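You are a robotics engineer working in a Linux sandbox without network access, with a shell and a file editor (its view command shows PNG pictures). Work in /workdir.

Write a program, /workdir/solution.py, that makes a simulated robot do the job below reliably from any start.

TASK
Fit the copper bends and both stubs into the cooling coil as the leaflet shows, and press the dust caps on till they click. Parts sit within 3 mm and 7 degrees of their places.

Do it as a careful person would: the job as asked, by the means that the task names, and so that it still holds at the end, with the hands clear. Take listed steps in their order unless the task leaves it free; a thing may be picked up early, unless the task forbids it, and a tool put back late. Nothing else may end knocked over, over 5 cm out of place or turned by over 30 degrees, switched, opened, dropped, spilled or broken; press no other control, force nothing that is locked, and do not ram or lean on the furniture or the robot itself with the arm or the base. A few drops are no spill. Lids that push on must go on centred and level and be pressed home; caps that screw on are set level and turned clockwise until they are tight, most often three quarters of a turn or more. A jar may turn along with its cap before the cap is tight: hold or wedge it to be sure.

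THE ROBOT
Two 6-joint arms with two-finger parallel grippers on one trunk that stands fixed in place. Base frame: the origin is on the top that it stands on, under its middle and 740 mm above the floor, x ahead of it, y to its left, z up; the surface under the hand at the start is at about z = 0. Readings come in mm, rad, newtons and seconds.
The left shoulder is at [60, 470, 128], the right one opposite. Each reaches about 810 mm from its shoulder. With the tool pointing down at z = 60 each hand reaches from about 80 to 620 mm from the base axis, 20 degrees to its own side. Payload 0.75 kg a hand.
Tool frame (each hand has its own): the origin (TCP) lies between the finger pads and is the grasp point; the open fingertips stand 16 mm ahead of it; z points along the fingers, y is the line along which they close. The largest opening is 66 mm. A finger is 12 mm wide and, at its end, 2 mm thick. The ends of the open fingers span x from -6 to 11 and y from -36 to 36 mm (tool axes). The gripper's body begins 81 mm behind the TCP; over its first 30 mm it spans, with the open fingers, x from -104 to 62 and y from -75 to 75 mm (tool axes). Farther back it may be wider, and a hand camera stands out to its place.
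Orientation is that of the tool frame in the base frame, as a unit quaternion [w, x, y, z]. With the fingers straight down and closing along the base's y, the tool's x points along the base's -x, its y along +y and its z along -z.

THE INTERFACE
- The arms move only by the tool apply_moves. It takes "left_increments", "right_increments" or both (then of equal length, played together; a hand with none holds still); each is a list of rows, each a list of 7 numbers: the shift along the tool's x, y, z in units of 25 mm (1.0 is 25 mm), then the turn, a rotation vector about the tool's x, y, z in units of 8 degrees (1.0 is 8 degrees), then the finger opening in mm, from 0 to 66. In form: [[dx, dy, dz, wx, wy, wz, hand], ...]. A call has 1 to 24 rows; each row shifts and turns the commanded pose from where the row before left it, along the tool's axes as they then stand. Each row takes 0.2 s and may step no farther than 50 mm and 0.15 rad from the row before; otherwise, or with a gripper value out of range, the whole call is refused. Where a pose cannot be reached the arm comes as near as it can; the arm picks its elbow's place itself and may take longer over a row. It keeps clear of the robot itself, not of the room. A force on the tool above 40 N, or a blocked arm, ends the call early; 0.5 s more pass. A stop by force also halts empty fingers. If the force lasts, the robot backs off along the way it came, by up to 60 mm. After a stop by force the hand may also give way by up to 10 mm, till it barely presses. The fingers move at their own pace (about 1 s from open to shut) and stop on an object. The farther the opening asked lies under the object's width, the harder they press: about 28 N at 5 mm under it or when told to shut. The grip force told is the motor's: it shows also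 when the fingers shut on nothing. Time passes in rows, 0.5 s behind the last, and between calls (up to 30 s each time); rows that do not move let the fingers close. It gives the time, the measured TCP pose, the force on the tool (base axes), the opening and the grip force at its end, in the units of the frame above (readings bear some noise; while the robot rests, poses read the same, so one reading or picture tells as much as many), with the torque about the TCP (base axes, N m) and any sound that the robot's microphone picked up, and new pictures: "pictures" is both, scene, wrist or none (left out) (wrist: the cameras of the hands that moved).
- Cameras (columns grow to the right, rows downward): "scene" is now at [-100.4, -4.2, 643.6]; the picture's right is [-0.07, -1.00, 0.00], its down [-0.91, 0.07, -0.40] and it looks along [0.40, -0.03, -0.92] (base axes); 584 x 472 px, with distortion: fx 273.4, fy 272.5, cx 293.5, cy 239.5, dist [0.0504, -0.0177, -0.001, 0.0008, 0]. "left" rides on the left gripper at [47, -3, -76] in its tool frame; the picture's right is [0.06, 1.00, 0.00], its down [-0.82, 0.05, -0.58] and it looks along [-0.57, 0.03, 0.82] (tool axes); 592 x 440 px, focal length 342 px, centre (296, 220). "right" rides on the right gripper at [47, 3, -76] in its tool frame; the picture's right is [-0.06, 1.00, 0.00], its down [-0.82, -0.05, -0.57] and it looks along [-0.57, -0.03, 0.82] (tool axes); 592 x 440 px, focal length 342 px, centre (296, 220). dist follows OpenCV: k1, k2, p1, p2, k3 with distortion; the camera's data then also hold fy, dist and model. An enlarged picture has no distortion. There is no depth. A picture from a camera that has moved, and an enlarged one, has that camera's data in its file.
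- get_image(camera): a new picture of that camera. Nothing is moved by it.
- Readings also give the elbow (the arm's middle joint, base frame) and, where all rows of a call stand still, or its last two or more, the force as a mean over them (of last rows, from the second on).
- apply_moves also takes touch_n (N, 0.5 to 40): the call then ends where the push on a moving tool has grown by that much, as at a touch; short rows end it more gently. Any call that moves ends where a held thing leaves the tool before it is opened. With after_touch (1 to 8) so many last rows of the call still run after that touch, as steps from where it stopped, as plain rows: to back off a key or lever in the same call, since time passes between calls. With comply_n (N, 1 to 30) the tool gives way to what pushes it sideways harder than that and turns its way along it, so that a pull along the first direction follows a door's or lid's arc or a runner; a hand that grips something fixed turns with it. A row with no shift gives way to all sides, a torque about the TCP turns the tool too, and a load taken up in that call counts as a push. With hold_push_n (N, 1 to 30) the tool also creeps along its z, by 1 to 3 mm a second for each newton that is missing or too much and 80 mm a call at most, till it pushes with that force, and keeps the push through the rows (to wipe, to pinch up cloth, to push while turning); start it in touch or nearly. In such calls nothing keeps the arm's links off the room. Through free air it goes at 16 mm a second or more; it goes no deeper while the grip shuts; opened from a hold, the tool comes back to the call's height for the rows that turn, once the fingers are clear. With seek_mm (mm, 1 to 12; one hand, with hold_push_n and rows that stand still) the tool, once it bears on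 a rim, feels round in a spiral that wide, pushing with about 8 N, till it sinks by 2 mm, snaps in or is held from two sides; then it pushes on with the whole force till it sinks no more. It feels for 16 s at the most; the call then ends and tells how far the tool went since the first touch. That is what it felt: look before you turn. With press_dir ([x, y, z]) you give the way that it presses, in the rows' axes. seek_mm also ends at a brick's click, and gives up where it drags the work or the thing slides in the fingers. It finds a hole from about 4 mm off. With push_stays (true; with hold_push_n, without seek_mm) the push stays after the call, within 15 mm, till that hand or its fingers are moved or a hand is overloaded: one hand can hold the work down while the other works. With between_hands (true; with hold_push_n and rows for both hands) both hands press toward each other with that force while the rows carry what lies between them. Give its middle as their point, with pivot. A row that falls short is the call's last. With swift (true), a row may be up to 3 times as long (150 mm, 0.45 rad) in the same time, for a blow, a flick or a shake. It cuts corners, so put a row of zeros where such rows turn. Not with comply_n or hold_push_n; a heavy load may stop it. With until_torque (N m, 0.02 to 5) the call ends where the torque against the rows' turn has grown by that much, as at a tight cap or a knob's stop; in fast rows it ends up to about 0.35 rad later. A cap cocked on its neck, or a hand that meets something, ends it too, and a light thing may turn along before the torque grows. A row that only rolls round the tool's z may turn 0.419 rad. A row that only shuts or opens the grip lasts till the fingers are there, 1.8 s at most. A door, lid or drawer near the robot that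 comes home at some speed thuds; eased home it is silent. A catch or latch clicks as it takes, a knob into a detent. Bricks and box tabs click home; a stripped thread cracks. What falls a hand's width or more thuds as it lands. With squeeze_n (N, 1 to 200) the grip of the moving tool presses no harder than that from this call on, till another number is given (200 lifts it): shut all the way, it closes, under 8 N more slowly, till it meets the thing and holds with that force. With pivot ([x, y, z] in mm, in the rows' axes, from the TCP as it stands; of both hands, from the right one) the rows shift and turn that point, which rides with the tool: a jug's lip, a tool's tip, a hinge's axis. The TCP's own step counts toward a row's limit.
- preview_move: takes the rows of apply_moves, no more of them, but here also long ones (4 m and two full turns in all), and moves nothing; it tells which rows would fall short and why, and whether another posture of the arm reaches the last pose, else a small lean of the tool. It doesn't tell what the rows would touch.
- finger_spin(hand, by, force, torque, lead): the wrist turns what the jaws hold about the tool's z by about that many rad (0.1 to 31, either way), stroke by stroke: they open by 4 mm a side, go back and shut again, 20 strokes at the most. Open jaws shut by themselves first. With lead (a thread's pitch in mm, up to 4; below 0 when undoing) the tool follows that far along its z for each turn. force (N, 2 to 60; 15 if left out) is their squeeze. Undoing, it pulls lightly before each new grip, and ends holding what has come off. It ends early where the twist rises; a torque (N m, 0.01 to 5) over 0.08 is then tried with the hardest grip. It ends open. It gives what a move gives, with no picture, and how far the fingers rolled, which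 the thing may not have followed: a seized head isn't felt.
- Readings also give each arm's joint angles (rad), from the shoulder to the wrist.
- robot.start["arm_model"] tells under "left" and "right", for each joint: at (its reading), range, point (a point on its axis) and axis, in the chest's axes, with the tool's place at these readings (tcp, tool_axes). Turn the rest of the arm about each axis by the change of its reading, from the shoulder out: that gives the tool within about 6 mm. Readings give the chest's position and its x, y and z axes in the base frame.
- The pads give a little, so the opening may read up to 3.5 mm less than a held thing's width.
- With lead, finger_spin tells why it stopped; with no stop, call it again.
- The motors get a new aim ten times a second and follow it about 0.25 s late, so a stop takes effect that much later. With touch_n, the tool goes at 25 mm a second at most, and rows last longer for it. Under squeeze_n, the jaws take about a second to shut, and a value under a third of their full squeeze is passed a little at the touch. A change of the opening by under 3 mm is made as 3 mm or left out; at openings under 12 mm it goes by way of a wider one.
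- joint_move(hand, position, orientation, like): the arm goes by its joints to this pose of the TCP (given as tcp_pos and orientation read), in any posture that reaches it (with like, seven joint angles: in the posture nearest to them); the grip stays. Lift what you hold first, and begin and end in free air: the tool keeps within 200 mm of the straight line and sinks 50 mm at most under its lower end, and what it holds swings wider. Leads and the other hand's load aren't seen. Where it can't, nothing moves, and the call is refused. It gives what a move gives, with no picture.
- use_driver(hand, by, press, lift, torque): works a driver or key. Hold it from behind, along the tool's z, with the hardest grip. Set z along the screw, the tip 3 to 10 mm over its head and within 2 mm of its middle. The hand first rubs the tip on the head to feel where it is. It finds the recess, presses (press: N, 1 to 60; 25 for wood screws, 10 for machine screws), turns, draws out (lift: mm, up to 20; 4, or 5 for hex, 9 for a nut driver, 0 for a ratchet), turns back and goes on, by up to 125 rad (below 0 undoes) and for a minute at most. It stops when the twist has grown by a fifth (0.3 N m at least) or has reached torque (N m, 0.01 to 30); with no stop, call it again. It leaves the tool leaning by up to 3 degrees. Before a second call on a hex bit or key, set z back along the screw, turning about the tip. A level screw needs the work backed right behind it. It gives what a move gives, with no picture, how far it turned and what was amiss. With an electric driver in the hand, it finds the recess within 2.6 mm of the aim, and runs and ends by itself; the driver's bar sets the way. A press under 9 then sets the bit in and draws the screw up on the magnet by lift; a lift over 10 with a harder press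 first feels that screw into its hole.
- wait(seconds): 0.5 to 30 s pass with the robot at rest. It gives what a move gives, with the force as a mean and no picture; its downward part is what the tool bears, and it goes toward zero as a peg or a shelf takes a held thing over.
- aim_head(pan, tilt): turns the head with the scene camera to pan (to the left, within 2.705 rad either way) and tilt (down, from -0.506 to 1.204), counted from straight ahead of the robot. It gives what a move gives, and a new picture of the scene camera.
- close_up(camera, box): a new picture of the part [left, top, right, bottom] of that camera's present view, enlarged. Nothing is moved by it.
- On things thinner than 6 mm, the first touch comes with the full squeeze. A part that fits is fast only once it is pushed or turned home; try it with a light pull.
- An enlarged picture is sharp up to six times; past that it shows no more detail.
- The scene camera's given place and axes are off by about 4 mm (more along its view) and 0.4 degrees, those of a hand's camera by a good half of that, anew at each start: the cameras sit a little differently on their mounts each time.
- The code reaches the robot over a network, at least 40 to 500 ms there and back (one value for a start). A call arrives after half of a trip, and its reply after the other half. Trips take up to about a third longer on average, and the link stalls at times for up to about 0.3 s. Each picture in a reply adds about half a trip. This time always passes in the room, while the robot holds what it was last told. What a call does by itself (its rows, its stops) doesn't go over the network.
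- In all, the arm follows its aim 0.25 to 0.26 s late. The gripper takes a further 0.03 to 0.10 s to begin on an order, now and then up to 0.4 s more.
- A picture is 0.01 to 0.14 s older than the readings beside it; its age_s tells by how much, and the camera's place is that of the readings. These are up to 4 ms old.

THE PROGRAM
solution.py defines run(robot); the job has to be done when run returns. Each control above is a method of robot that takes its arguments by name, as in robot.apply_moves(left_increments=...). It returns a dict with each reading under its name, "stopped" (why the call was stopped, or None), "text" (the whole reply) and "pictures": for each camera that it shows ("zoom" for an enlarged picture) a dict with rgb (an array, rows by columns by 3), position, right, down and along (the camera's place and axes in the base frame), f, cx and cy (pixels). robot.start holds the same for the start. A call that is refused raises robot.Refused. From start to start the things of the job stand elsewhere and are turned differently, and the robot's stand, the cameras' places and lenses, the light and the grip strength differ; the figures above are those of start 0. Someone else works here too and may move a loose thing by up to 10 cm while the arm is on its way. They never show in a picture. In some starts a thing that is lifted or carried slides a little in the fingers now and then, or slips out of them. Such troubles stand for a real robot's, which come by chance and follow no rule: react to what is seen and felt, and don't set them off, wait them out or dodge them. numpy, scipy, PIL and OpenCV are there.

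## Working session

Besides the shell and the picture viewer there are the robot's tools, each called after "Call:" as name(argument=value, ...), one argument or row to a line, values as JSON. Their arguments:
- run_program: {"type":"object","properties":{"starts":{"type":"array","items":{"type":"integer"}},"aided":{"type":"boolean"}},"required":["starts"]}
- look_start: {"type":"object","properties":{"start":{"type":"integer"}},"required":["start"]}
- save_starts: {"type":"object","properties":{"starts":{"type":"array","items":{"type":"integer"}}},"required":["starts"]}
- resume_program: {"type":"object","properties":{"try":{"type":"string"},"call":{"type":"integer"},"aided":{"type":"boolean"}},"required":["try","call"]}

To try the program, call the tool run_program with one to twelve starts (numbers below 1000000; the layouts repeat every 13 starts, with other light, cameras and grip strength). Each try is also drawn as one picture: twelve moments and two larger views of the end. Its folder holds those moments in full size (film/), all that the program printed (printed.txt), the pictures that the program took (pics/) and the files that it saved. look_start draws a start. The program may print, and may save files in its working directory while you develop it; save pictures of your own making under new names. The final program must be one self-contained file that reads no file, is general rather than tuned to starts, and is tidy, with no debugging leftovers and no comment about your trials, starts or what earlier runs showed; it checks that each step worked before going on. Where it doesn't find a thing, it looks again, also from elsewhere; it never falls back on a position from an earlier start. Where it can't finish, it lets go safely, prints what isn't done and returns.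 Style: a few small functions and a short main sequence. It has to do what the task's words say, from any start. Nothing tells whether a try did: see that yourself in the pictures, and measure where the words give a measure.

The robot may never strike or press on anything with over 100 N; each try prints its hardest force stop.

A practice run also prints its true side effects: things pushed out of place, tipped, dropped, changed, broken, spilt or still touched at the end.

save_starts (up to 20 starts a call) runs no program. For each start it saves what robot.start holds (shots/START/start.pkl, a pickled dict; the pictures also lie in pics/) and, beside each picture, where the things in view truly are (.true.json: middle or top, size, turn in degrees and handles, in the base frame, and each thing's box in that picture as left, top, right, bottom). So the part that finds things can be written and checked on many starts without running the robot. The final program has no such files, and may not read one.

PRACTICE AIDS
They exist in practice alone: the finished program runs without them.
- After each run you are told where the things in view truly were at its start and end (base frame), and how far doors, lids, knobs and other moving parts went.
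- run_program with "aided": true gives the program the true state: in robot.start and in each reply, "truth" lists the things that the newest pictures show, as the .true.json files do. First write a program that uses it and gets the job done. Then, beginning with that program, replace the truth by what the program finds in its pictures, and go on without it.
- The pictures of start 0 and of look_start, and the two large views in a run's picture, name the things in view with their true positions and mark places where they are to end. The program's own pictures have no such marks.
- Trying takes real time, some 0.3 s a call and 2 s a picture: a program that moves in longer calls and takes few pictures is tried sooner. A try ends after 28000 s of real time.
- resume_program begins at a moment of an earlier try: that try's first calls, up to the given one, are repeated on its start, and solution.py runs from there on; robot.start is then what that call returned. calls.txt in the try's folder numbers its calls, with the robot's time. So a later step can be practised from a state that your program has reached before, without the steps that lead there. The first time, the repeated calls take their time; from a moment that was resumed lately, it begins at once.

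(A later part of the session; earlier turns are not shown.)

```bash
cd /workdir; d=$(ls -d runs/* | tail -1); grep -v travel $d/log.txt | cut -c1-170 | sed 's/  */ /g' | tail -n 150
```

```text
[14] spot coil [223.69 70.8 0. -0. -0. -90.06] [('wide b', 196, -213, 8), ('narrow', 150, -207, 8), ('narrow', 104, -200, 8), ('narrow', 364, 361, 8), ('narro
[36] learn_errors left 10 of 10 off [-0.47 -0.16 0.13 0.47 2.29 -1.88 -0.18 0.04 -0.41] base [ 7.53 -2.74 -0.24] rms [0.55 0.88 0.83 0.31 0.18 0.16]
[36] learn_errors left 10 of 10 off [-0.48 -0.14 0.13 0.47 2.29 -1.89 -0.19 0.04 -0.41] base [ 7.52 -2.78 -0.24] rms [0.52 0.87 0.84 0.31 0.17 0.16]
[36] learn_errors left 10 of 10 off [-0.48 -0.14 0.13 0.47 2.29 -1.88 -0.19 0.04 -0.41] base [ 7.52 -2.81 -0.21] rms [0.52 0.88 0.84 0.31 0.16 0.16]
[60] learn_errors right 6 of 10 off [-0.35 -0.01 0.04 -0.72 2.08 4.04 0.11 -0.07 -0.09] base [ 3.67 -0.71 -0.19] rms [16.91 14.97 7.58 0.13 0.15 0.12]
[60] learn_errors right 10 of 10 off [-0.16 0.26 0.03 -0.81 2.02 4.35 -0.02 -0.11 0.01] base [ 4.47 -2.11 -0.04] rms [0.3 0.27 0.42 0.15 0.16 0.11]
[60] learn_errors right 10 of 10 off [-0.15 0.23 0.04 -0.82 2.02 4.36 -0.01 -0.1 0.01] base [ 4.51 -2.14 -0.06] rms [0.3 0.26 0.4 0.16 0.16 0.11]
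[62] PICK left narrow bend [272. 364. 8.] up 1.0 cost 0.0 width 12.7 cpu 23
 [64] set_opening 32.7 -> 33.0
 [65] sight narrow bend 0.87 at [273.7 363.91 7.44] moved [ 1.54 -0.5 -0.45] [ 0.04 -0. 0.61]
 [68] settle 3 calls, miss [ 1.51 -0.04 4.09] [-0.88 0.01 0.05]
 [69] sight narrow bend 0.91 at [273.53 363.99 7.12] moved [-0.17 0.07 -0.32] [ 0.01 -0.01 0.02]
 [71] settle 2 calls, miss [-0.99 1.72 1.41] [0.06 0.15 0.22]
 [72] sight narrow bend 0.92 at [273.53 362.19 5.53] moved [ 0. -1.79 -1.59] [-0.02 0.02 -0.09]
 [75] settle 3 calls, miss [-0.14 0.39 -0.21] [ 0.35 -0.11 -0.14]
 [76] set_opening 0 -> 11.2
 [79] inspect 0.62 change [ 0.18 0.32 1.18 -0. -3.37 0.72] opening 11.2
[82] inspect 0.62 change [ 0.36 -0.1 0.3 -0.12 -0.58 0.59] opening 11.2
 [83] sight_coil 0.88 [ 0.03 -0.37 0.37] [-0.04 -0.15 0.07]
[83] sight_seat 0.88 [ 0.03 -0.37 0.37]
[84] settle 1 calls, miss [-2.73 -0.89 -3.81] [0.57 0.11 0.57]
[85] inspect 0.59 change [-0.01 0.02 -0.51 -0.16 0.05 -0.22] opening 11.2
 [86] sight_coil 0.86 [ 0.22 -0.17 0.2 ] [-0.08 -0.12 0.18]
[86] sight_seat 0.86 [ 0.22 -0.17 0.2 ]
[93] settle 7 calls, miss [-0.08 -0.28 0.19] [-0.39 -0.39 -0.02]
[94] dip [-0.19 0.33 7.8 0.11 -0.33 0.03] F [-2.3, 5.8, 3.9] 11.2
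[95] glided [-3.36 -1.31 7.24 -0.41 1.16 -0.07] F [2.2, -1.6, 14.7] 11.2
 [96] push -3 [-3.78 -1.11 7.14 -0.44 1.19 -0.03] F [-0.8, 0.8, 11.2] 11.2
 [97] push -6 [-3.64 -0.94 6.84 -0.38 1.17 0.26] F [1.5, -2.8, 12.5] 10.9
 [98] push -9 [-1.81 -0.76 6.74 -0.26 0.94 0.24] F [1.9, 0.1, 15.2] 10.9
[99] press False [-2.21 -1.02 6.93 -0.33 1.06 0.25] F [0.8, -1.6, 1.7] 10.9
[101] inspect 0.60 change [-0.07 0.07 -0.26 -0.03 -0.62 -0.21] opening 10.9
 [102] sight_coil 0.88 [ 0.45 -0.56 -0.35] [-0.12 -0.18 0.12]
[102] sight_seat 0.88 [ 0.45 -0.56 -0.35]
[103] settle 1 calls, miss [-0.59 -0.4 -2.84] [0.12 0.31 0.22]
[104] inspect 0.65 change [ 0.16 -0.04 -0.22 0.04 -0.18 0.08] opening 10.9
 [105] sight_coil 0.89 [ 0.49 -0.01 -0.13] [-0.04 -0.15 0.04]
[105] sight_seat 0.89 [ 0.49 -0.01 -0.13]
[110] settle 5 calls, miss [-0.32 -0.01 -0.89] [-0.01 -0.05 -0.01]
[111] dip [-0.42 0.05 8.11 0.25 -0.4 0.14] F [0.6, 1.1, 4.8] 10.9
[112] glided [-2.35 -0.26 7.71 -0.44 1.17 -0.14] F [1.8, -3.6, 10.9] 10.9
 [113] push -3 [-2.13 -0.25 7.52 -0.42 1.13 -0.13] F [0.1, -0.2, 8.5] 10.9
 [114] push -6 [-0.35 0.04 7.06 -0.15 0.9 -0.2 ] F [0.5, -1.3, 14.0] 10.9
 [115] push -9 [ 2.38 1.8 3.61 0.35 0.08 -0.19] F [0.0, 1.4, 10.5] 9.6
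[116] press False [ 2.2 2.1 3.53 0.38 0.07 -0.22] F [1.2, -1.3, -0.9] 9.4
[118] inspect RAISED Trouble('the narrow bend has shifted in the fingers')
[118] Traceback (most recent call last):
 File "solution.py", line 1254, in run
 try: main(_Proxy(robot))
 ~~~~^^^^^^^^^^^^^^^
 File "solution.py", line 1168, in run
 job.fit_next()
 ~~~~~~~~~~~~^^
 File "solution.py", line 1158, in fit_next
 if self.advance(*self.to_do[0]):
 ~~~~~~~~~~~~^^^^^^^^^^^^^^^^
 File "solution.py", line 1150, in advance
 hand.insert(self.bench.coil @ seat)
 ~~~~~~~~~~~^^^^^^^^^^^^^^^^^^^^^^^^
 File "solution.py", line 1048, in insert
 self.inspect()
 ~~~~~~~~~~~~^^
 File "solution.py", line 1223, in f
 try: r = o(s, *a, **k)
 ~^^^^^^^^^^^^
 File "solution.py", line 944, in inspect
 raise Trouble(f"the {self.part.kind.name} has shifted in the fingers")
<run_path>.Trouble: the narrow bend has shifted in the fingers
```

```bash
cd /workdir && ls && wc -l src/*.py && cat src/a_geometry.py
```

```text
build.sh
dev.py
h0.py
j1.py
j2.py
k0.py
lint.py
log.txt
mont.py
p1.py
pics
runs
s1.py
s2.py
s3.py
s4.py
shots
sol.py
solution.py
src
start0
t1.py
t10.py
t11.py
t2.py
t3.py
t4.py
t5.py
t6.py
t7.py
t8.py
t9.py
tmp
v0.py
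x_1.py
x_2.py
x_full.py
x_mosaic.py
  241 src/a_geometry.py
  177 src/b_vision.py
  228 src/c_arm.py
  155 src/d_bench.py
  271 src/e_hand.py
   97 src/f_job.py
 1169 total
"""Fit the bends, the stubs and the dust caps to the cooling coil, in the leaflet's order.

Things are found by laying the outlines of their shapes on the edges in a picture. The head
camera surveys the bench; each arm learns its joint errors by looking at the coil; the hand
cameras then guide every grip and every insertion. Lengths are in mm, angles in rad, and
poses are 4 x 4 matrices in the base frame.
"""
from collections import Counter
from dataclasses import dataclass
from itertools import islice, product

import cv2
import numpy as np
from numpy.linalg import inv, norm
from scipy.spatial.distance import cdist
from scipy.spatial.transform import Rotation


class Trouble(Exception):
    """A step did not work out."""


# ---------------------------------------------------------------- geometry

def frame(shift=(0, 0, 0), turn=(0, 0, 0)):
    pose = np.eye(4)
    pose[:3, :3] = cv2.Rodrigues(np.array(turn, float))[0]
    pose[:3, 3] = shift
    return pose


def spin(yaw):
    return frame(turn=(0, 0, yaw))


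def raised(pose, height):
    return frame((0, 0, height)) @ pose


def pointing_down(place, yaw, lean=(0, 0, 0)):
    """A pose with z down and x towards yaw, then turned by lean."""
    return frame(place, (0, 0, yaw)) @ frame(turn=(np.pi, 0, 0)) @ frame(turn=lean)


def bearing(vector):
    return np.arctan2(vector[1], vector[0])


def eased(steps):
    """Shares of a way, up to 1, that begin and end gently."""
    return (1 - np.cos(np.linspace(0, np.pi, int(steps) + 2)[1:])) / 2


def twist(pose):
    """The shift and the rotation vector of a pose, as six numbers."""
    return np.r_[pose[:3, 3], Rotation.from_matrix(pose[:3, :3]).as_rotvec()]


def moved(pose, points):
    """Points, or balls (x, y, z, radius), carried by a pose."""
    points = np.array(points, float)
    points[..., :3] = points[..., :3] @ pose[:3, :3].T + pose[:3, 3]
    return points


def grid(*axes):
    return np.array(list(product(*axes)), float)


def ring(radius, z, corners=24):
    angle = np.arange(corners) * 2 * np.pi / corners
    return np.c_[radius * np.cos(angle), radius * np.sin(angle), np.full(corners, z)]


def joined(rings):
    """A shape, that is a list of convex point sets, that runs through the rings."""
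    return [np.vstack(pair) for pair in zip(rings, rings[1:])]


def turned(*profile):
    return joined([ring(radius, z) for radius, z in profile])


# ---------------------------------------------------------------- what things look like
# A look is a list of (shape, tint), the foremost first. A tint is a measure of colour that
# is higher inside the shape than around it.

def ruddy(rgb):
    return np.log((rgb[..., 0] + 12) / (rgb[..., 1] + 12))


def cool(rgb):
    return np.log((rgb[..., 2] + 12) / (rgb[..., 1] + 12))


def warm(rgb):
    return ruddy(rgb) - 0.7 * cool(rgb)


def pale(rgb):
    return np.log(rgb.min(-1) + 12)


def dark(rgb):
    return -np.log(rgb.sum(-1) + 30)


def is_red(rgb):
    return (ruddy(rgb) > 0.25) & (ruddy(rgb) + cool(rgb) > 0.2)


def is_blue(rgb):
    return (cool(rgb) > 0.1) & (cool(rgb) - ruddy(rgb) > 0.22)


def is_brown(rgb):
    return (ruddy(rgb) > 0.02) & (warm(rgb) > 0.09) & ~is_red(rgb)


def is_white(rgb):
    return (ruddy(rgb) + cool(rgb) > -0.07) & (abs(warm(rgb)) < 0.1) & (rgb.min(-1) > 130)


TUBE = 6.35
PLATE_TOP, SOCKET_FLOOR, SOCKET_TOP = 100, 112, 123
BLOCK_FLOOR, BLOCK_TOP = 8, 19
CAP_DEPTH = 15

# The coil's x runs along the rows, away from the marked end; its y points to the blue row.
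RED_ROW = grid((np.arange(8) - 3.75) * 38, [-22], [0])
BLUE_ROW = RED_ROW + (19, 44, 0)
SOCKET = turned((TUBE, PLATE_TOP), (TUBE, 108), (7.4, 111), (7.4, 121), (8.4, SOCKET_TOP))
PLATE = joined([grid([x], (-46, 46), [PLATE_TOP]) for x in np.linspace(-170.8, 170.8, 9)])
COIL = [([piece + at for at in [*RED_ROW, *BLUE_ROW] for piece in SOCKET], warm),
        ([ring(16, PLATE_TOP) + RED_ROW[0]], warm),
        ([ring(16, PLATE_TOP) + BLUE_ROW[0]], cool),
        (PLATE, pale)]
BLOCK = [([grid((-42, 42), (-90, 90), (0, BLOCK_TOP))], warm)]
BLOCK_SLOTS = [frame((0, y, BLOCK_FLOOR)) for y in (-69, -23, 23, 69)]
LEAFLET = [(joined([grid([0], (-210, 210), [5]), grid([148], (-210, 210), [265])]), pale)]
COLLAR = [np.vstack([ring(7.2, 12.4), ring(7.6, 13.2), ring(7.2, 14)])]

FINGER_END = [np.vstack([grid((-1.3, 8.65), (0, 1.8), [15.4]), grid((-9, 10.5), [0], [-30.6]),
                         [(19.75, 14.55, -30.6), (-18, 22, -30.6)]])]
FINGER_HULL = [np.vstack([grid((-2.3, 9.7), (-0.5, 2.5), [16.5]), grid((-14, 14), [-1], [-58]),
                          [(29, 16, -45), (29, 3, -53), (-24, 16, -46)]]),
               np.array([(34.5, 3, -53), (34.5, 21, -53), (27, 26, -61), (15, 26, -65), (15, 3, -65)])]


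def fingers(shape, opening):
    return [(piece + (0, opening / 2, 0)) * (1, side, 1) for piece in shape for side in (1, -1)]


@dataclass(eq=False)
class Grip:
    tool: np.ndarray    # the tool's pose in the part's frame
    width: float
    cost: float


@dataclass(eq=False)
class Kind:
    """A sort of part. Its origin is the middle of its foot, and z points up when it is fitted."""
    name: str
    look: list
    colour: object
    height: float
    balls: np.ndarray   # its bulk
    grips: list
    rests: list         # the ways it can lie on a flat top, other than upright
    is_round: bool = True
    is_cap: bool = False

    @property
    def spins(self):
        """The turns about z after which it fits as before."""
        return [spin(yaw) for yaw in np.arange(0, 6.28, np.pi / 12 if self.is_round else np.pi)]


def grips(height, width, depths, yaw=0.0, cost=0.0):
    """Grips at a point of the part's axis. A slight lean gives the camera the best view."""
    return [Grip(frame((0, 0, height), (0, 0, yaw)) @ frame(turn=(np.pi, 0, 0))
                 @ frame(turn=(0, np.radians(lean), 0)) @ frame((-3, 0, depth - 15.4)),
                 width, cost + (abs(lean + 12) / 14) ** 1.5 + (depths[0] - depth) / 2)
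            for lean in (-12, 0, -25, 15, -40, 40, -55, 55) for depth in depths]


def lying(middle, height, slope=0.0):
    return frame((0, 0, height), (np.pi / 2 - slope, 0, 0)) @ frame((0, 0, -middle))


def bend(name, span):
    arch = [frame((0, 0, 26), (0, -a, 0)) @ frame((span / 2, 0, 0)) for a in np.linspace(0, np.pi, 15)]
    leg = turned((5.6, 0), (TUBE, 0.8), (TUBE, 11), (TUBE, 26)) + COLLAR
    shape = joined([moved(at, ring(TUBE, 0)) for at in arch])
    shape += [piece + (x, 0, 0) for x in (-span / 2, span / 2) for piece in leg]
    balls = np.vstack([grid((-span / 2, span / 2), [0], (6, 16), [7]), [(*at[:3, 3], 7) for at in arch[::2]]])
    holds = grips(26 + span / 2, 2 * TUBE, [12]) + grips(22, span + 2 * TUBE, [3], np.pi / 2, 5)
    return Kind(name, [(shape, warm)], is_brown, 26 + span / 2 + TUBE, balls, holds, [lying(26, TUBE)], is_round=False)


def cap(name, radius, tint, colour):
    shape = turned((radius + 0.4, 0), (radius + 0.4, 2.5), (radius, 3.5), (radius, 15.4), (radius - 1.6, 17))
    return Kind(name, [(shape, tint)], colour, 17, grid([0], [0], [8.5], [radius + 1]),
                grips(9.5, 2 * radius, [6.5, 5]), [lying(8.5, radius + 0.2), frame((0, 0, 17), (np.pi, 0, 0))], is_cap=True)


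NARROW = bend("narrow bend", 38)
WIDE = bend("wide bend", norm(BLUE_ROW[7] - RED_ROW[7]))
INLET = Kind("inlet stub",
             [(turned((5.6, 0), (TUBE, 0.8), (TUBE, 11), (TUBE, 71.2), (5.6, 72)) + COLLAR
               + joined([ring(11, 29, 6), ring(11, 49, 6)]), warm)],
             is_brown, 72, np.vstack([grid([0], [0], (6, 16, 26, 56, 66), [7.5]), grid([0], [0], (34, 44), [12])]),
             grips(61, 2 * TUBE, [8, 5]), [lying(36, 9.5)])
OUTLET = Kind("outlet stub",
              [(turned((5.6, 0), (TUBE, 0.8), (TUBE, 11), (TUBE, 20), (9.52, 28.5), (9.52, 61.2), (8.7, 62))
                + COLLAR, warm)],
              is_brown, 62, np.vstack([grid([0], [0], (6, 16), [7.5]), grid([0], [0], (30, 42, 54), [11])]),
              grips(49, 19.05, [10, 5]), [lying(31, 9.52)])
RED_CAP = cap("red cap", 9.0, warm, is_red)
BLUE_CAP = cap("blue cap", 12.1, cool, is_blue)


def across(first, second):
    return frame((first + second) / 2 + (0, 0, SOCKET_FLOOR), (0, 0, bearing(second - first)))


# The leaflet's steps: each part, and its seat in the coil's frame.
STEPS = [(NARROW, across(row[i], row[i + 1])) for row in (BLUE_ROW, RED_ROW) for i in (1, 3, 5)] + [
    (WIDE, across(RED_ROW[7], BLUE_ROW[7])),
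    (INLET, raised(frame(RED_ROW[0]), SOCKET_FLOOR)),
    (OUTLET, raised(frame(BLUE_ROW[0]), SOCKET_FLOOR)),
    (RED_CAP, raised(frame(RED_ROW[0]), SOCKET_FLOOR + INLET.height - CAP_DEPTH)),
    (BLUE_CAP, raised(frame(BLUE_ROW[0]), SOCKET_FLOOR + OUTLET.height - CAP_DEPTH))]


def sunk(look):
    """The look of a part whose feet are hidden in holes."""
    return [([piece for piece in shape if piece[:, 2].max() > 11.5], tint) for shape, tint in look]
```

```bash
cd /workdir && cat src/b_vision.py src/c_arm.py
```

```text
# ---------------------------------------------------------------- fitting outlines to pictures

class View:
    """A picture without distortion, the pose of its camera, and a mask of what to ignore."""

    def __init__(self, picture, pose=None):
        self.rgb = cv2.GaussianBlur(picture["rgb"].astype(np.float32), (0, 0), 0.8)
        self.f = picture["f"]
        self.centre = np.array([picture["cx"], picture["cy"]]) - 0.5
        self.size = np.array(self.rgb.shape[1::-1])
        self.hidden = np.zeros(self.rgb.shape[:2], np.uint8)
        if pose is None:
            axes = Rotation.from_matrix(np.c_[picture["right"], picture["down"], picture["along"]])
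            pose = frame(picture["position"], axes.as_rotvec())
        self.pose = pose

    def balanced(self):
        """Take out the light's colour cast, judging by what is nearly grey."""
        is_grey = (abs(ruddy(self.rgb) + cool(self.rgb)) < 0.06) & (abs(warm(self.rgb)) < 0.25)
        grey = self.rgb[is_grey].sum(0, float) + 1
        self.rgb *= grey.mean() / grey
        return self

    def project(self, points):
        local = (points - self.pose[:3, 3]) @ self.pose[:3, :3]
        return local[..., :2] / np.maximum(local[..., 2:], 5) * self.f + self.centre

    def point_at(self, pixels, z):
        rays = (pixels - self.centre) / self.f @ self.pose[:3, :2].T + self.pose[:3, 2]
        return self.pose[:3, 3] + rays * (z - self.pose[2, 3]) / rays[..., 2:]

    def scale(self, points):
        """Pixels per mm at these points."""
        return self.f / np.maximum((points - self.pose[:3, 3]) @ self.pose[:3, 2], 5)

    def mask(self, shape, pose):
        mask = np.zeros_like(self.hidden)
        for piece in shape:
            corners = np.round(self.project(moved(pose, piece)) * 16).astype(np.int32)
            cv2.fillConvexPoly(mask, cv2.convexHull(corners), 255, shift=4)
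        return mask

    def hide(self, shape, pose, margin=2):
        self.hidden |= grown(self.mask(shape, pose), margin)

    def box_round(self, points, margin, most_zoom):
        """The box for a close-up of these points."""
        pixels = np.clip(self.project(points), 0, self.size)
        low, high = pixels.min(0) - margin, pixels.max(0) + margin
        half = self.size * np.clip(((high - low) / self.size).max(), 1 / most_zoom, 1) / 2
        middle = np.clip((low + high) / 2, half, self.size - half)
        return np.round(np.r_[middle - half, middle + half]).astype(int).tolist()


def grown(mask, margin):
    return cv2.dilate(mask, np.ones((2 * margin + 1, 2 * margin + 1), np.uint8))


def sample(image, pixels):
    pixels = pixels.astype(np.float32)
    return cv2.remap(image, pixels[..., 0], pixels[..., 1], cv2.INTER_LINEAR, borderMode=cv2.BORDER_REPLICATE)


def outlines(view, look, pose, spacing):
    """For each layer in sight: points of its outline, their outward normals in the picture, its tint."""
    covered = view.hidden.copy()
    covered[:3] = covered[-3:] = covered[:, :3] = covered[:, -3:] = 255
    for shape, tint in look:
        hulls = [moved(pose, piece) for piece in shape]
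        hulls = [h[cv2.convexHull(view.project(h).astype(np.float32), returnPoints=False)[:, 0]] for h in hulls]
        heads, tails = np.vstack(hulls), np.vstack([np.roll(h, -1, 0) for h in hulls])
        sides = view.project(tails) - view.project(heads)
        lengths = norm(sides, axis=1) + 1e-9
        ends = np.cumsum(lengths)
        along = np.arange(0, ends[-1], max(spacing, ends[-1] / 30000))
        side = np.searchsorted(ends, along)
        points = tails[side] + (heads - tails)[side] * ((ends[side] - along) / lengths[side])[:, None]
        normals = sides[side, ::-1] * (1, -1) / lengths[side, None]
        own = view.mask(shape, pose)
        free = sample(own | covered, (view.project(points) + 1.5 * normals)[None])[0] < 64
        covered |= grown(own, 2)
        if free.any():
            yield points[free], normals[free], tint


def edge_offsets(view, points, normals, tint, reach):
    """How far outside each outline point the picture's edge lies, in pixels; NaN for no edge."""
    steps = np.arange(-reach - 2.0, reach + 3)
    colours = sample(view.rgb, view.project(points)[:, None] + normals[:, None] * steps[:, None])
    slope = norm(colours[:, 2:] - colours[:, :-2], axis=2)
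    before, here, after = slope[:, :-2], slope[:, 1:-1], slope[:, 2:]
    fall = tint(colours[:, :-4]) - tint(colours[:, 4:])
    is_edge = (here >= before) & (here > after) & (here > 5) & (fall > 0.08)
    merit = is_edge * np.minimum(fall, 0.5) * np.exp(-0.85 * (steps[2:-2] / reach) ** 2)
    offsets = steps[2:-2] + (before - after) / np.minimum(before - 2 * here + after, -1e-6) / 2
    best = np.arange(len(points)), merit.argmax(1)
    return np.where(merit[best] > 0, offsets[best], np.nan)


def fit(view, look, pose, slack, pivot=None, reaches=(12, 8, 5, 3)):
    """Refine a pose. slack gives its six uncertainties about the pivot (the pose itself by default).

    Returns the pose and its support: the share of the outline that lies on edges.
    """
    pivot = pose if pivot is None else pivot
    prior = np.r_[slack, 0.5] ** -2.0   # the seventh unknown is how much blur swells the outline
    state = np.zeros(7)

    def change(x):
        return pivot @ frame(x[:3], x[3:6]) @ inv(pivot)

    for reach in reaches:
        layers = list(outlines(view, look, change(state) @ pose, 3))
        if sum(len(layer[0]) for layer in layers) < 10:
            return pose, 0.0
        points, normals = (np.vstack([layer[i] for layer in layers]) for i in (0, 1))
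        offsets = np.concatenate([edge_offsets(view, *layer, reach) for layer in layers])
        offsets = np.nan_to_num(offsets, nan=1e3) - state[6]
        unmoved, pixels = moved(inv(change(state)), points), view.project(points)
        rates = [((view.project(moved(change(state + d), unmoved)) - pixels) * normals).sum(1) * 1e4
                 for d in np.eye(7)[:6] * 1e-4]
        rates, step = np.stack(rates + [np.ones(len(points))], 1), np.zeros(7)
        for spread in np.geomspace(reach, max(0.8, reach / 5), 5):
            weights = (1 + ((offsets - rates @ step) / spread) ** 2) ** -2 * min(1, 100 / len(points)) / spread ** 2
            step = np.linalg.solve(rates.T @ (rates * weights[:, None]) + np.diag(prior),
                                   rates.T @ (weights * offsets) - prior * state)
        state += step
    on_edge = abs(offsets - rates @ step) < np.maximum(1.3, 0.3 * view.scale(points))
    return change(state) @ pose, on_edge.mean()


def slide(view, look, pose, span):
    """Shift a pose level, by up to span pixels, to where its outline shows most. Returns it and a score."""
    stride = max(1.0, span / 20)
    shifts = grid(*[np.arange(-span, span + 1, stride)] * 2)
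    score, seen = np.zeros(len(shifts)), []
    for points, normals, tint in outlines(view, look, pose, 5):
        pixels, out = view.project(points)[:, None] + shifts, (1 + stride) * normals[:, None]
        score += np.clip(tint(sample(view.rgb, pixels - out)) - tint(sample(view.rgb, pixels + out)), -0.2, 0.5).sum(0)
        seen.extend(points)
    if not seen:
        return pose, 0.0
    middle = np.mean(seen, 0)
    found = view.point_at(view.project(middle) + shifts[score.argmax()], middle[2])
    return frame(found - middle) @ pose, score.max() / (len(seen) + 5)


def best(findings):
    """The best of some (..., score) tuples."""
    return max(findings, key=lambda finding: finding[-1], default=(None, 0.0))


def seek(view, look, guesses, span, slack, keep=3):
    """The best supported pose near any of the guesses; slack is along the base's axes."""
    slid = sorted((slide(view, look, guess, span) for guess in guesses), key=lambda finding: -finding[1])
    return best(fit(view, look, pose, slack, frame(pose[:3, 3]), (8, 5, 3, 3)) for pose, _ in slid[:keep])


def patches(view, colour, smallest, largest, thinnest=1):
    """The borders of the patches of a colour that cover between so many square mm of the bench."""
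    mask = (colour(view.rgb) & (view.hidden == 0)).astype(np.uint8)
    for operation, size in ((cv2.MORPH_CLOSE, 5), (cv2.MORPH_OPEN, thinnest)):
        mask = cv2.morphologyEx(mask, operation, cv2.getStructuringElement(cv2.MORPH_ELLIPSE, (size, size)))
    borders = [border[:, 0] for border in cv2.findContours(mask, cv2.RETR_EXTERNAL, cv2.CHAIN_APPROX_NONE)[0]]
    return [b for b in borders if smallest < cv2.contourArea(np.float32(view.point_at(b, 0)[:, :2])) < largest]


def overlap(view, look, pose, border):
    """How well a shape and a patch cover each other, from 0 to 1."""
    shape = view.mask(look[0][0], pose) & ~view.hidden
    patch = cv2.fillPoly(np.zeros_like(shape), [border], 255)
    return np.count_nonzero(shape & patch) / np.count_nonzero(shape | patch)


ON_A_TOP = (10, 10, 0.5, 0.003, 0.003, 0.2)


# ---------------------------------------------------------------- the arms

UPPER_ARM, FOREARM, HAND = np.array([59.55, 0, 300]), 300, 199.75
JOINT_RANGE = np.array([(-2.9, 2.9), (-1.7, 1.19), (0.5, 3.0), (-2.9, 2.9), (0.2, 2.17), (-3.0, 3.0)])
FRICTION = np.array([5.7, 9.8, 8.4, 2.5, 2.5, 6.2]) / 1000     # how far a moving joint trails its aim
STIFFNESS = np.array([43, 265, 227, 78, 37, 10.4]) * 1000      # N mm per rad
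CAMERA_MOUNT = {"left": frame((47, -2.8, -75.6), np.radians((-28.05, -26.47, 83.68))),
                "right": frame((47, 2.8, -75.6), np.radians((-26.85, -28.55, 90.26)))}
# An arm's errors: 6 joint offsets, 3 sags, the base's 6 and the camera mount's 6.
ERROR_SIZES = np.r_[0.015, 0.015, 0.015, 0.04, 0.04, 0.05, [0.01] * 3,
                    6, 6, 1, 0.001, 0.001, 0.01, 0.5, 0.1, 0.7, [0.004] * 3]
HAND_BALLS = np.vstack([grid((-14, 14), (-58, -29, 0, 29, 58), [-98], [24]),
                        grid((-85, -55), (-14, 14), (-100, -125), [26]),
                        grid([48], [0], (-86, -100), [20]),
                        grid([0], [0], (-135, -170, -205), [45])])
FINGER_BALLS = np.array([(2.5 + x * (5 + 0.3 * back - r), r, 15.4 - back, r + 0.06 * back)
                         for back, r in ((1, 1), (5, 1.8), (10, 2.8), (17, 4), (27, 6), (40, 9), (58, 13), (80, 16))
                         for x in (-1, 0, 1.3)])


class Arm:
    """One arm. Joint vectors are as the motors read them; poses are where the tool truly is."""

    def __init__(self, robot, name):
        self.robot, self.name = robot, name
        self.side = 1 if name == "left" else -1
        self.shoulder = np.array([60, 470 * self.side, 128])
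        self.mount = CAMERA_MOUNT[name]
        self.errors = np.zeros(len(ERROR_SIZES))
        self.lens = View(robot.start["pictures"][name])
        self.clicked = False
        self.read(robot.start)
        self.aim, self.droop = self.joints, np.zeros(6)
        level = self.solve(pointing_down(self.tool[:3, 3], np.pi), -0.2)
        if level is not None and abs(level - self.joints).max() < 0.08:
            self.droop = level - self.joints
        self.asked_opening = 66
        self.part = self.in_hand = None     # what it holds, and the pose of that in the tool's frame

    # -- kinematics

    def chain(self, angles, point=(0, 0, 0)):
        """For a flawless arm: the tool's pose, the joints' places, and the Jacobian of a point of the tool."""
        links = (self.shoulder, (0, 0, 0), UPPER_ARM, (0, 0, FOREARM), (0, 0, 0), (0, 0, HAND))
        roll, pitch = np.array([0, 0, -self.side]), np.array([0, 1, 0])
        pose, places, axes = np.eye(4), [], []
        for link, axis, angle in zip(links, (roll, pitch, pitch, roll, pitch, roll), angles):
            pose = pose @ frame(link, axis * angle)
            places.append(pose[:3, 3])
            axes.append(pose[:3, :3] @ axis)
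        return pose, np.array(places), np.cross(axes, moved(pose, point) - places).T

    @staticmethod
    def joint_errors(joints, errors):
        upper, fore, hand = np.sin(np.cumsum(joints[[1, 2, 4]]) + (0.2, 0, 0))
        sag = errors[6:9] * (upper + fore, fore, hand)
        return errors[:6] + (0, sag[0], sag[1], 0, sag[2], 0)

    def tool_at(self, joints, errors=None):
        errors = self.errors if errors is None else errors
        return frame(errors[9:12], errors[12:15]) @ self.chain(joints + self.joint_errors(joints, errors))[0]

    def camera_at(self, joints, errors):
        return self.tool_at(joints, errors) @ frame(errors[15:18]) @ self.mount @ frame(turn=errors[18:])

    @property
    def tool(self):
        return self.tool_at(self.joints)

    def solve(self, tool, spare=0.1):
        """The joints that bring the tool to a pose, or None where they have not that much range to spare."""
        tool = inv(frame(self.errors[9:12], self.errors[12:15])) @ tool
        wrist = tool[:3, 3] - HAND * tool[:3, 2] - self.shoulder
        upper, crook = norm(UPPER_ARM), np.arctan2(UPPER_ARM[0], UPPER_ARM[2])
        elbow = np.arccos(np.clip((wrist @ wrist - upper ** 2 - FOREARM ** 2) / (2 * upper * FOREARM), -1, 1))
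        lift = np.arctan2(norm(wrist[:2]), wrist[2]) - np.arctan2(np.sin(elbow), upper / FOREARM + np.cos(elbow))
        heading = np.arctan2(wrist[1], wrist[0])
        rest = (spin(heading) @ frame(turn=(0, lift + elbow, 0)))[:3, :3].T @ tool[:3, :3]
        angles = np.array([-self.side * heading, lift - crook, elbow + crook,
                           -self.side * np.arctan2(rest[1, 2], rest[0, 2]), np.arccos(np.clip(rest[2, 2], -1, 1)),
                           -self.side * np.arctan2(rest[2, 1], -rest[2, 0])])
        joints = angles
        for _ in range(3):
            joints = angles - self.joint_errors(joints, self.errors)
        return joints if np.all((JOINT_RANGE.T - joints) * [[-1], [1]] > spare) else None

    def balls(self, joints, opening):
        """The bulk of the hand and the forearm."""
        pose, places, _ = self.chain(joints + self.joint_errors(joints, self.errors))
        finger = FINGER_BALLS + (0, opening / 2, 0, 0)
        hand = moved(pose, np.vstack([finger, finger * (1, -1, 1, 1), HAND_BALLS]))
        forearm = np.c_[np.linspace(places[2], places[3], 7), np.full(7, 45)]
        return moved(frame(self.errors[9:12], self.errors[12:15]), np.vstack([hand, forearm]))

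    # -- moving

    def read(self, reply):
        """Take in a reply. The TCP reads finer than the joints, so it trims them."""
        joints = np.delete(reply[self.name + "_joint angles"], 2)
        pose, _, rates = self.chain(joints)
        miss = reply[self.name + "_tcp_pos"] - pose[:3, 3]
        self.joints = joints + rates.T @ np.linalg.solve(rates @ rates.T + 1e4 * np.eye(3), miss)
        self.opening = reply[self.name + "_opening"]
        self.clicked |= "click" in reply["text"]

    def play(self, aims):
        """Send joint aims, one a row."""
        for first in range(0, len(aims), 24):
            poses = [self.chain(aim + self.droop)[0] for aim in [self.aim, *aims[first:first + 24]]]
            steps = [twist(inv(a) @ b) / np.repeat((25, np.radians(8)), 3) for a, b in zip(poses, poses[1:])]
            rows = [[*step.tolist(), float(self.asked_opening)] for step in steps]
            reply = self.robot.apply_moves(**{self.name + "_increments": rows})
            self.read(reply)
            if reply["stopped"]:
                self.aim = self.joints - self.droop
                raise Trouble(f"the {self.name} arm was stopped: {reply['stopped']}")
            self.aim = np.array(aims[first:first + 24][-1])

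    def trim(self, heading):
        """After a move through free air, work out from the joints how far they droop under their commands."""
        aim = self.aim + 0.35 * (abs(heading) >= 1) * (self.joints + FRICTION * heading - self.aim)
        aim = np.clip(aim, self.joints - FRICTION - 0.004, self.joints + FRICTION + 0.004)
        self.aim, self.droop = aim, self.droop + self.aim - aim

    def swing(self, goal):
        """Make a long move by the joints, easing off at both ends."""
        poses = [self.chain(joints)[0] for joints in np.linspace(self.aim, goal, 11)]
        steps = np.array([twist(inv(a) @ b) for a, b in zip(poses, poses[1:])])
        rows = 10 * max(norm(steps[:, :3], axis=1).max() / 26, norm(steps[:, 3:], axis=1).max() / 0.088)
        self.play([self.aim + (goal - self.aim) * share for share in eased(rows)] + [goal])
        self.trim(np.zeros(6))

    def glide(self, tool, stride=3.0, free=True):
        """Make a straight move of about stride mm a row, leading each joint by its friction."""
        start = self.tool
        shift, turn = twist(inv(start) @ tool).reshape(2, 3)
        shares = eased(max(norm(shift) / stride, norm(turn) / 0.04))
        path = [self.solve(start @ frame(shift * share, turn * share), 0) for share in shares]
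        if any(joints is None for joints in path):
            raise Trouble(f"out of the {self.name} arm's reach")
        rates = np.diff([self.joints, *path], axis=0) / np.diff([0, *shares])[:, None]
        headings = np.clip(rates / 0.003, -1, 1)
        aims = path + FRICTION * headings
        self.play([*aims, aims[-1]])
        if free:
            self.trim(headings[-1])

    def settle(self, tool, within, point=(0, 0, 0)):
        """Glide to a pose, then nudge the first three joints till a point of the tool's frame is true."""
        self.glide(tool)
        for _ in range(8):
            rates = self.chain(self.joints, point)[2][:, :3]
            turns = np.linalg.solve(rates, moved(tool, point) - moved(self.tool, point))
            turns = np.r_[turns * (abs(turns) * norm(rates, axis=0) * (1, 0.5, 0.7) > within), 0, 0, 0]
            if not turns.any():
                return
            lead, heading = self.aim - self.joints, np.sign(turns)
            lead = np.where(turns, heading * np.maximum(lead * heading, 0.6 * FRICTION), 0.5 * lead)
            self.play([self.joints + turns + lead] * 2)

    def dip(self, depth):
        """Lower the tool by the shoulder alone, which disturbs it least sideways."""
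        turn = -depth / self.chain(self.joints)[2][2, 1] + FRICTION[1]
        self.play([(self.aim + self.joints) / 2 * (1, 0, 1, 1, 1, 1) + (0, self.joints[1] + turn * share, 0, 0, 0, 0)
                   for share in (0.4, 0.6, 0.8, 1, 1)])

    def push(self, forces):
        """Push with these forces, one a row, where the tool is."""
        twists = np.array(forces) @ self.chain(self.joints, self.in_hand[:3, 3])[2] / STIFFNESS
        self.play(list(self.joints + twists + FRICTION * np.clip(twists / 0.004, -1, 1)))

    def relax(self):
        self.play([self.joints] * 2)

    def set_opening(self, opening):
        rows = int(abs(opening - self.opening) / 12) + 3
        self.asked_opening = min(opening, 66)
        self.play([self.aim] * rows)

    # -- seeing

    def view(self, points=None, margin=0):
        """A picture from the hand: all of it, or a close-up of these points with so many mm round them."""
        self.lens.pose = self.camera_at(self.joints, self.errors)
        if points is None:
            return View(self.robot.get_image(camera=self.name)["pictures"][self.name], self.lens.pose)
        box = self.lens.box_round(points, margin * self.lens.scale(points).mean(), 3)
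        return View(self.robot.close_up(camera=self.name, box=box)["pictures"]["zoom"], self.lens.pose)

    def hide_hand(self, view):
        view.hide(fingers(FINGER_HULL, self.opening), self.tool)
        if self.part:
            view.hide(self.part.kind.look[0][0], self.tool @ self.in_hand, 4)
        return view

    def find_mount(self):
        """Learn from the fingers in the picture where the camera sits on the hand."""
        view = self.view()
        view.pose = self.mount
        view.hidden[300:] = view.hidden[:, :30] = view.hidden[:, -30:] = 255
        view.hidden[205:, :130] = view.hidden[205:, -130:] = 255
        pose, support = fit(view, [(fingers(FINGER_END, self.opening), dark)], np.eye(4),
                            (3, 3, 5, 2e-4, 2e-4, 0.002), view.pose, (25, 20, 12, 8, 5, 3))
        if support > 0.8:
            self.mount = inv(pose) @ self.mount
        return support > 0.8

    def learn_errors(self, sightings):
        """Fit the arm's errors to pairs of joints and true camera poses."""
        ahead = frame((0, 0, 150))

        def misses(scaled):
            poses = [inv(self.camera_at(joints, scaled * ERROR_SIZES) @ ahead) @ camera @ ahead
                     for joints, camera in sightings]
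            return np.concatenate([twist(pose) / np.repeat((0.5, 0.004), 3) for pose in poses])

        scaled, unit = self.errors / ERROR_SIZES, np.eye(len(ERROR_SIZES))
        for _ in range(2):
            miss = misses(scaled)
            rates = np.stack([(misses(scaled + d * 1e-3) - miss) * 1e3 for d in unit], 1)
            weights = np.ones(len(miss))
            for _ in range(15):
                step = -np.linalg.solve(rates.T @ (rates * weights[:, None]) + unit, rates.T @ (weights * miss) + scaled)
                weights = np.repeat(1 / (1 + ((miss + rates @ step).reshape(-1, 6) ** 2).sum(1) / 20), 6)
            scaled = scaled + step
        self.errors = scaled * ERROR_SIZES
        return np.count_nonzero(weights[::6] > 0.3)
```

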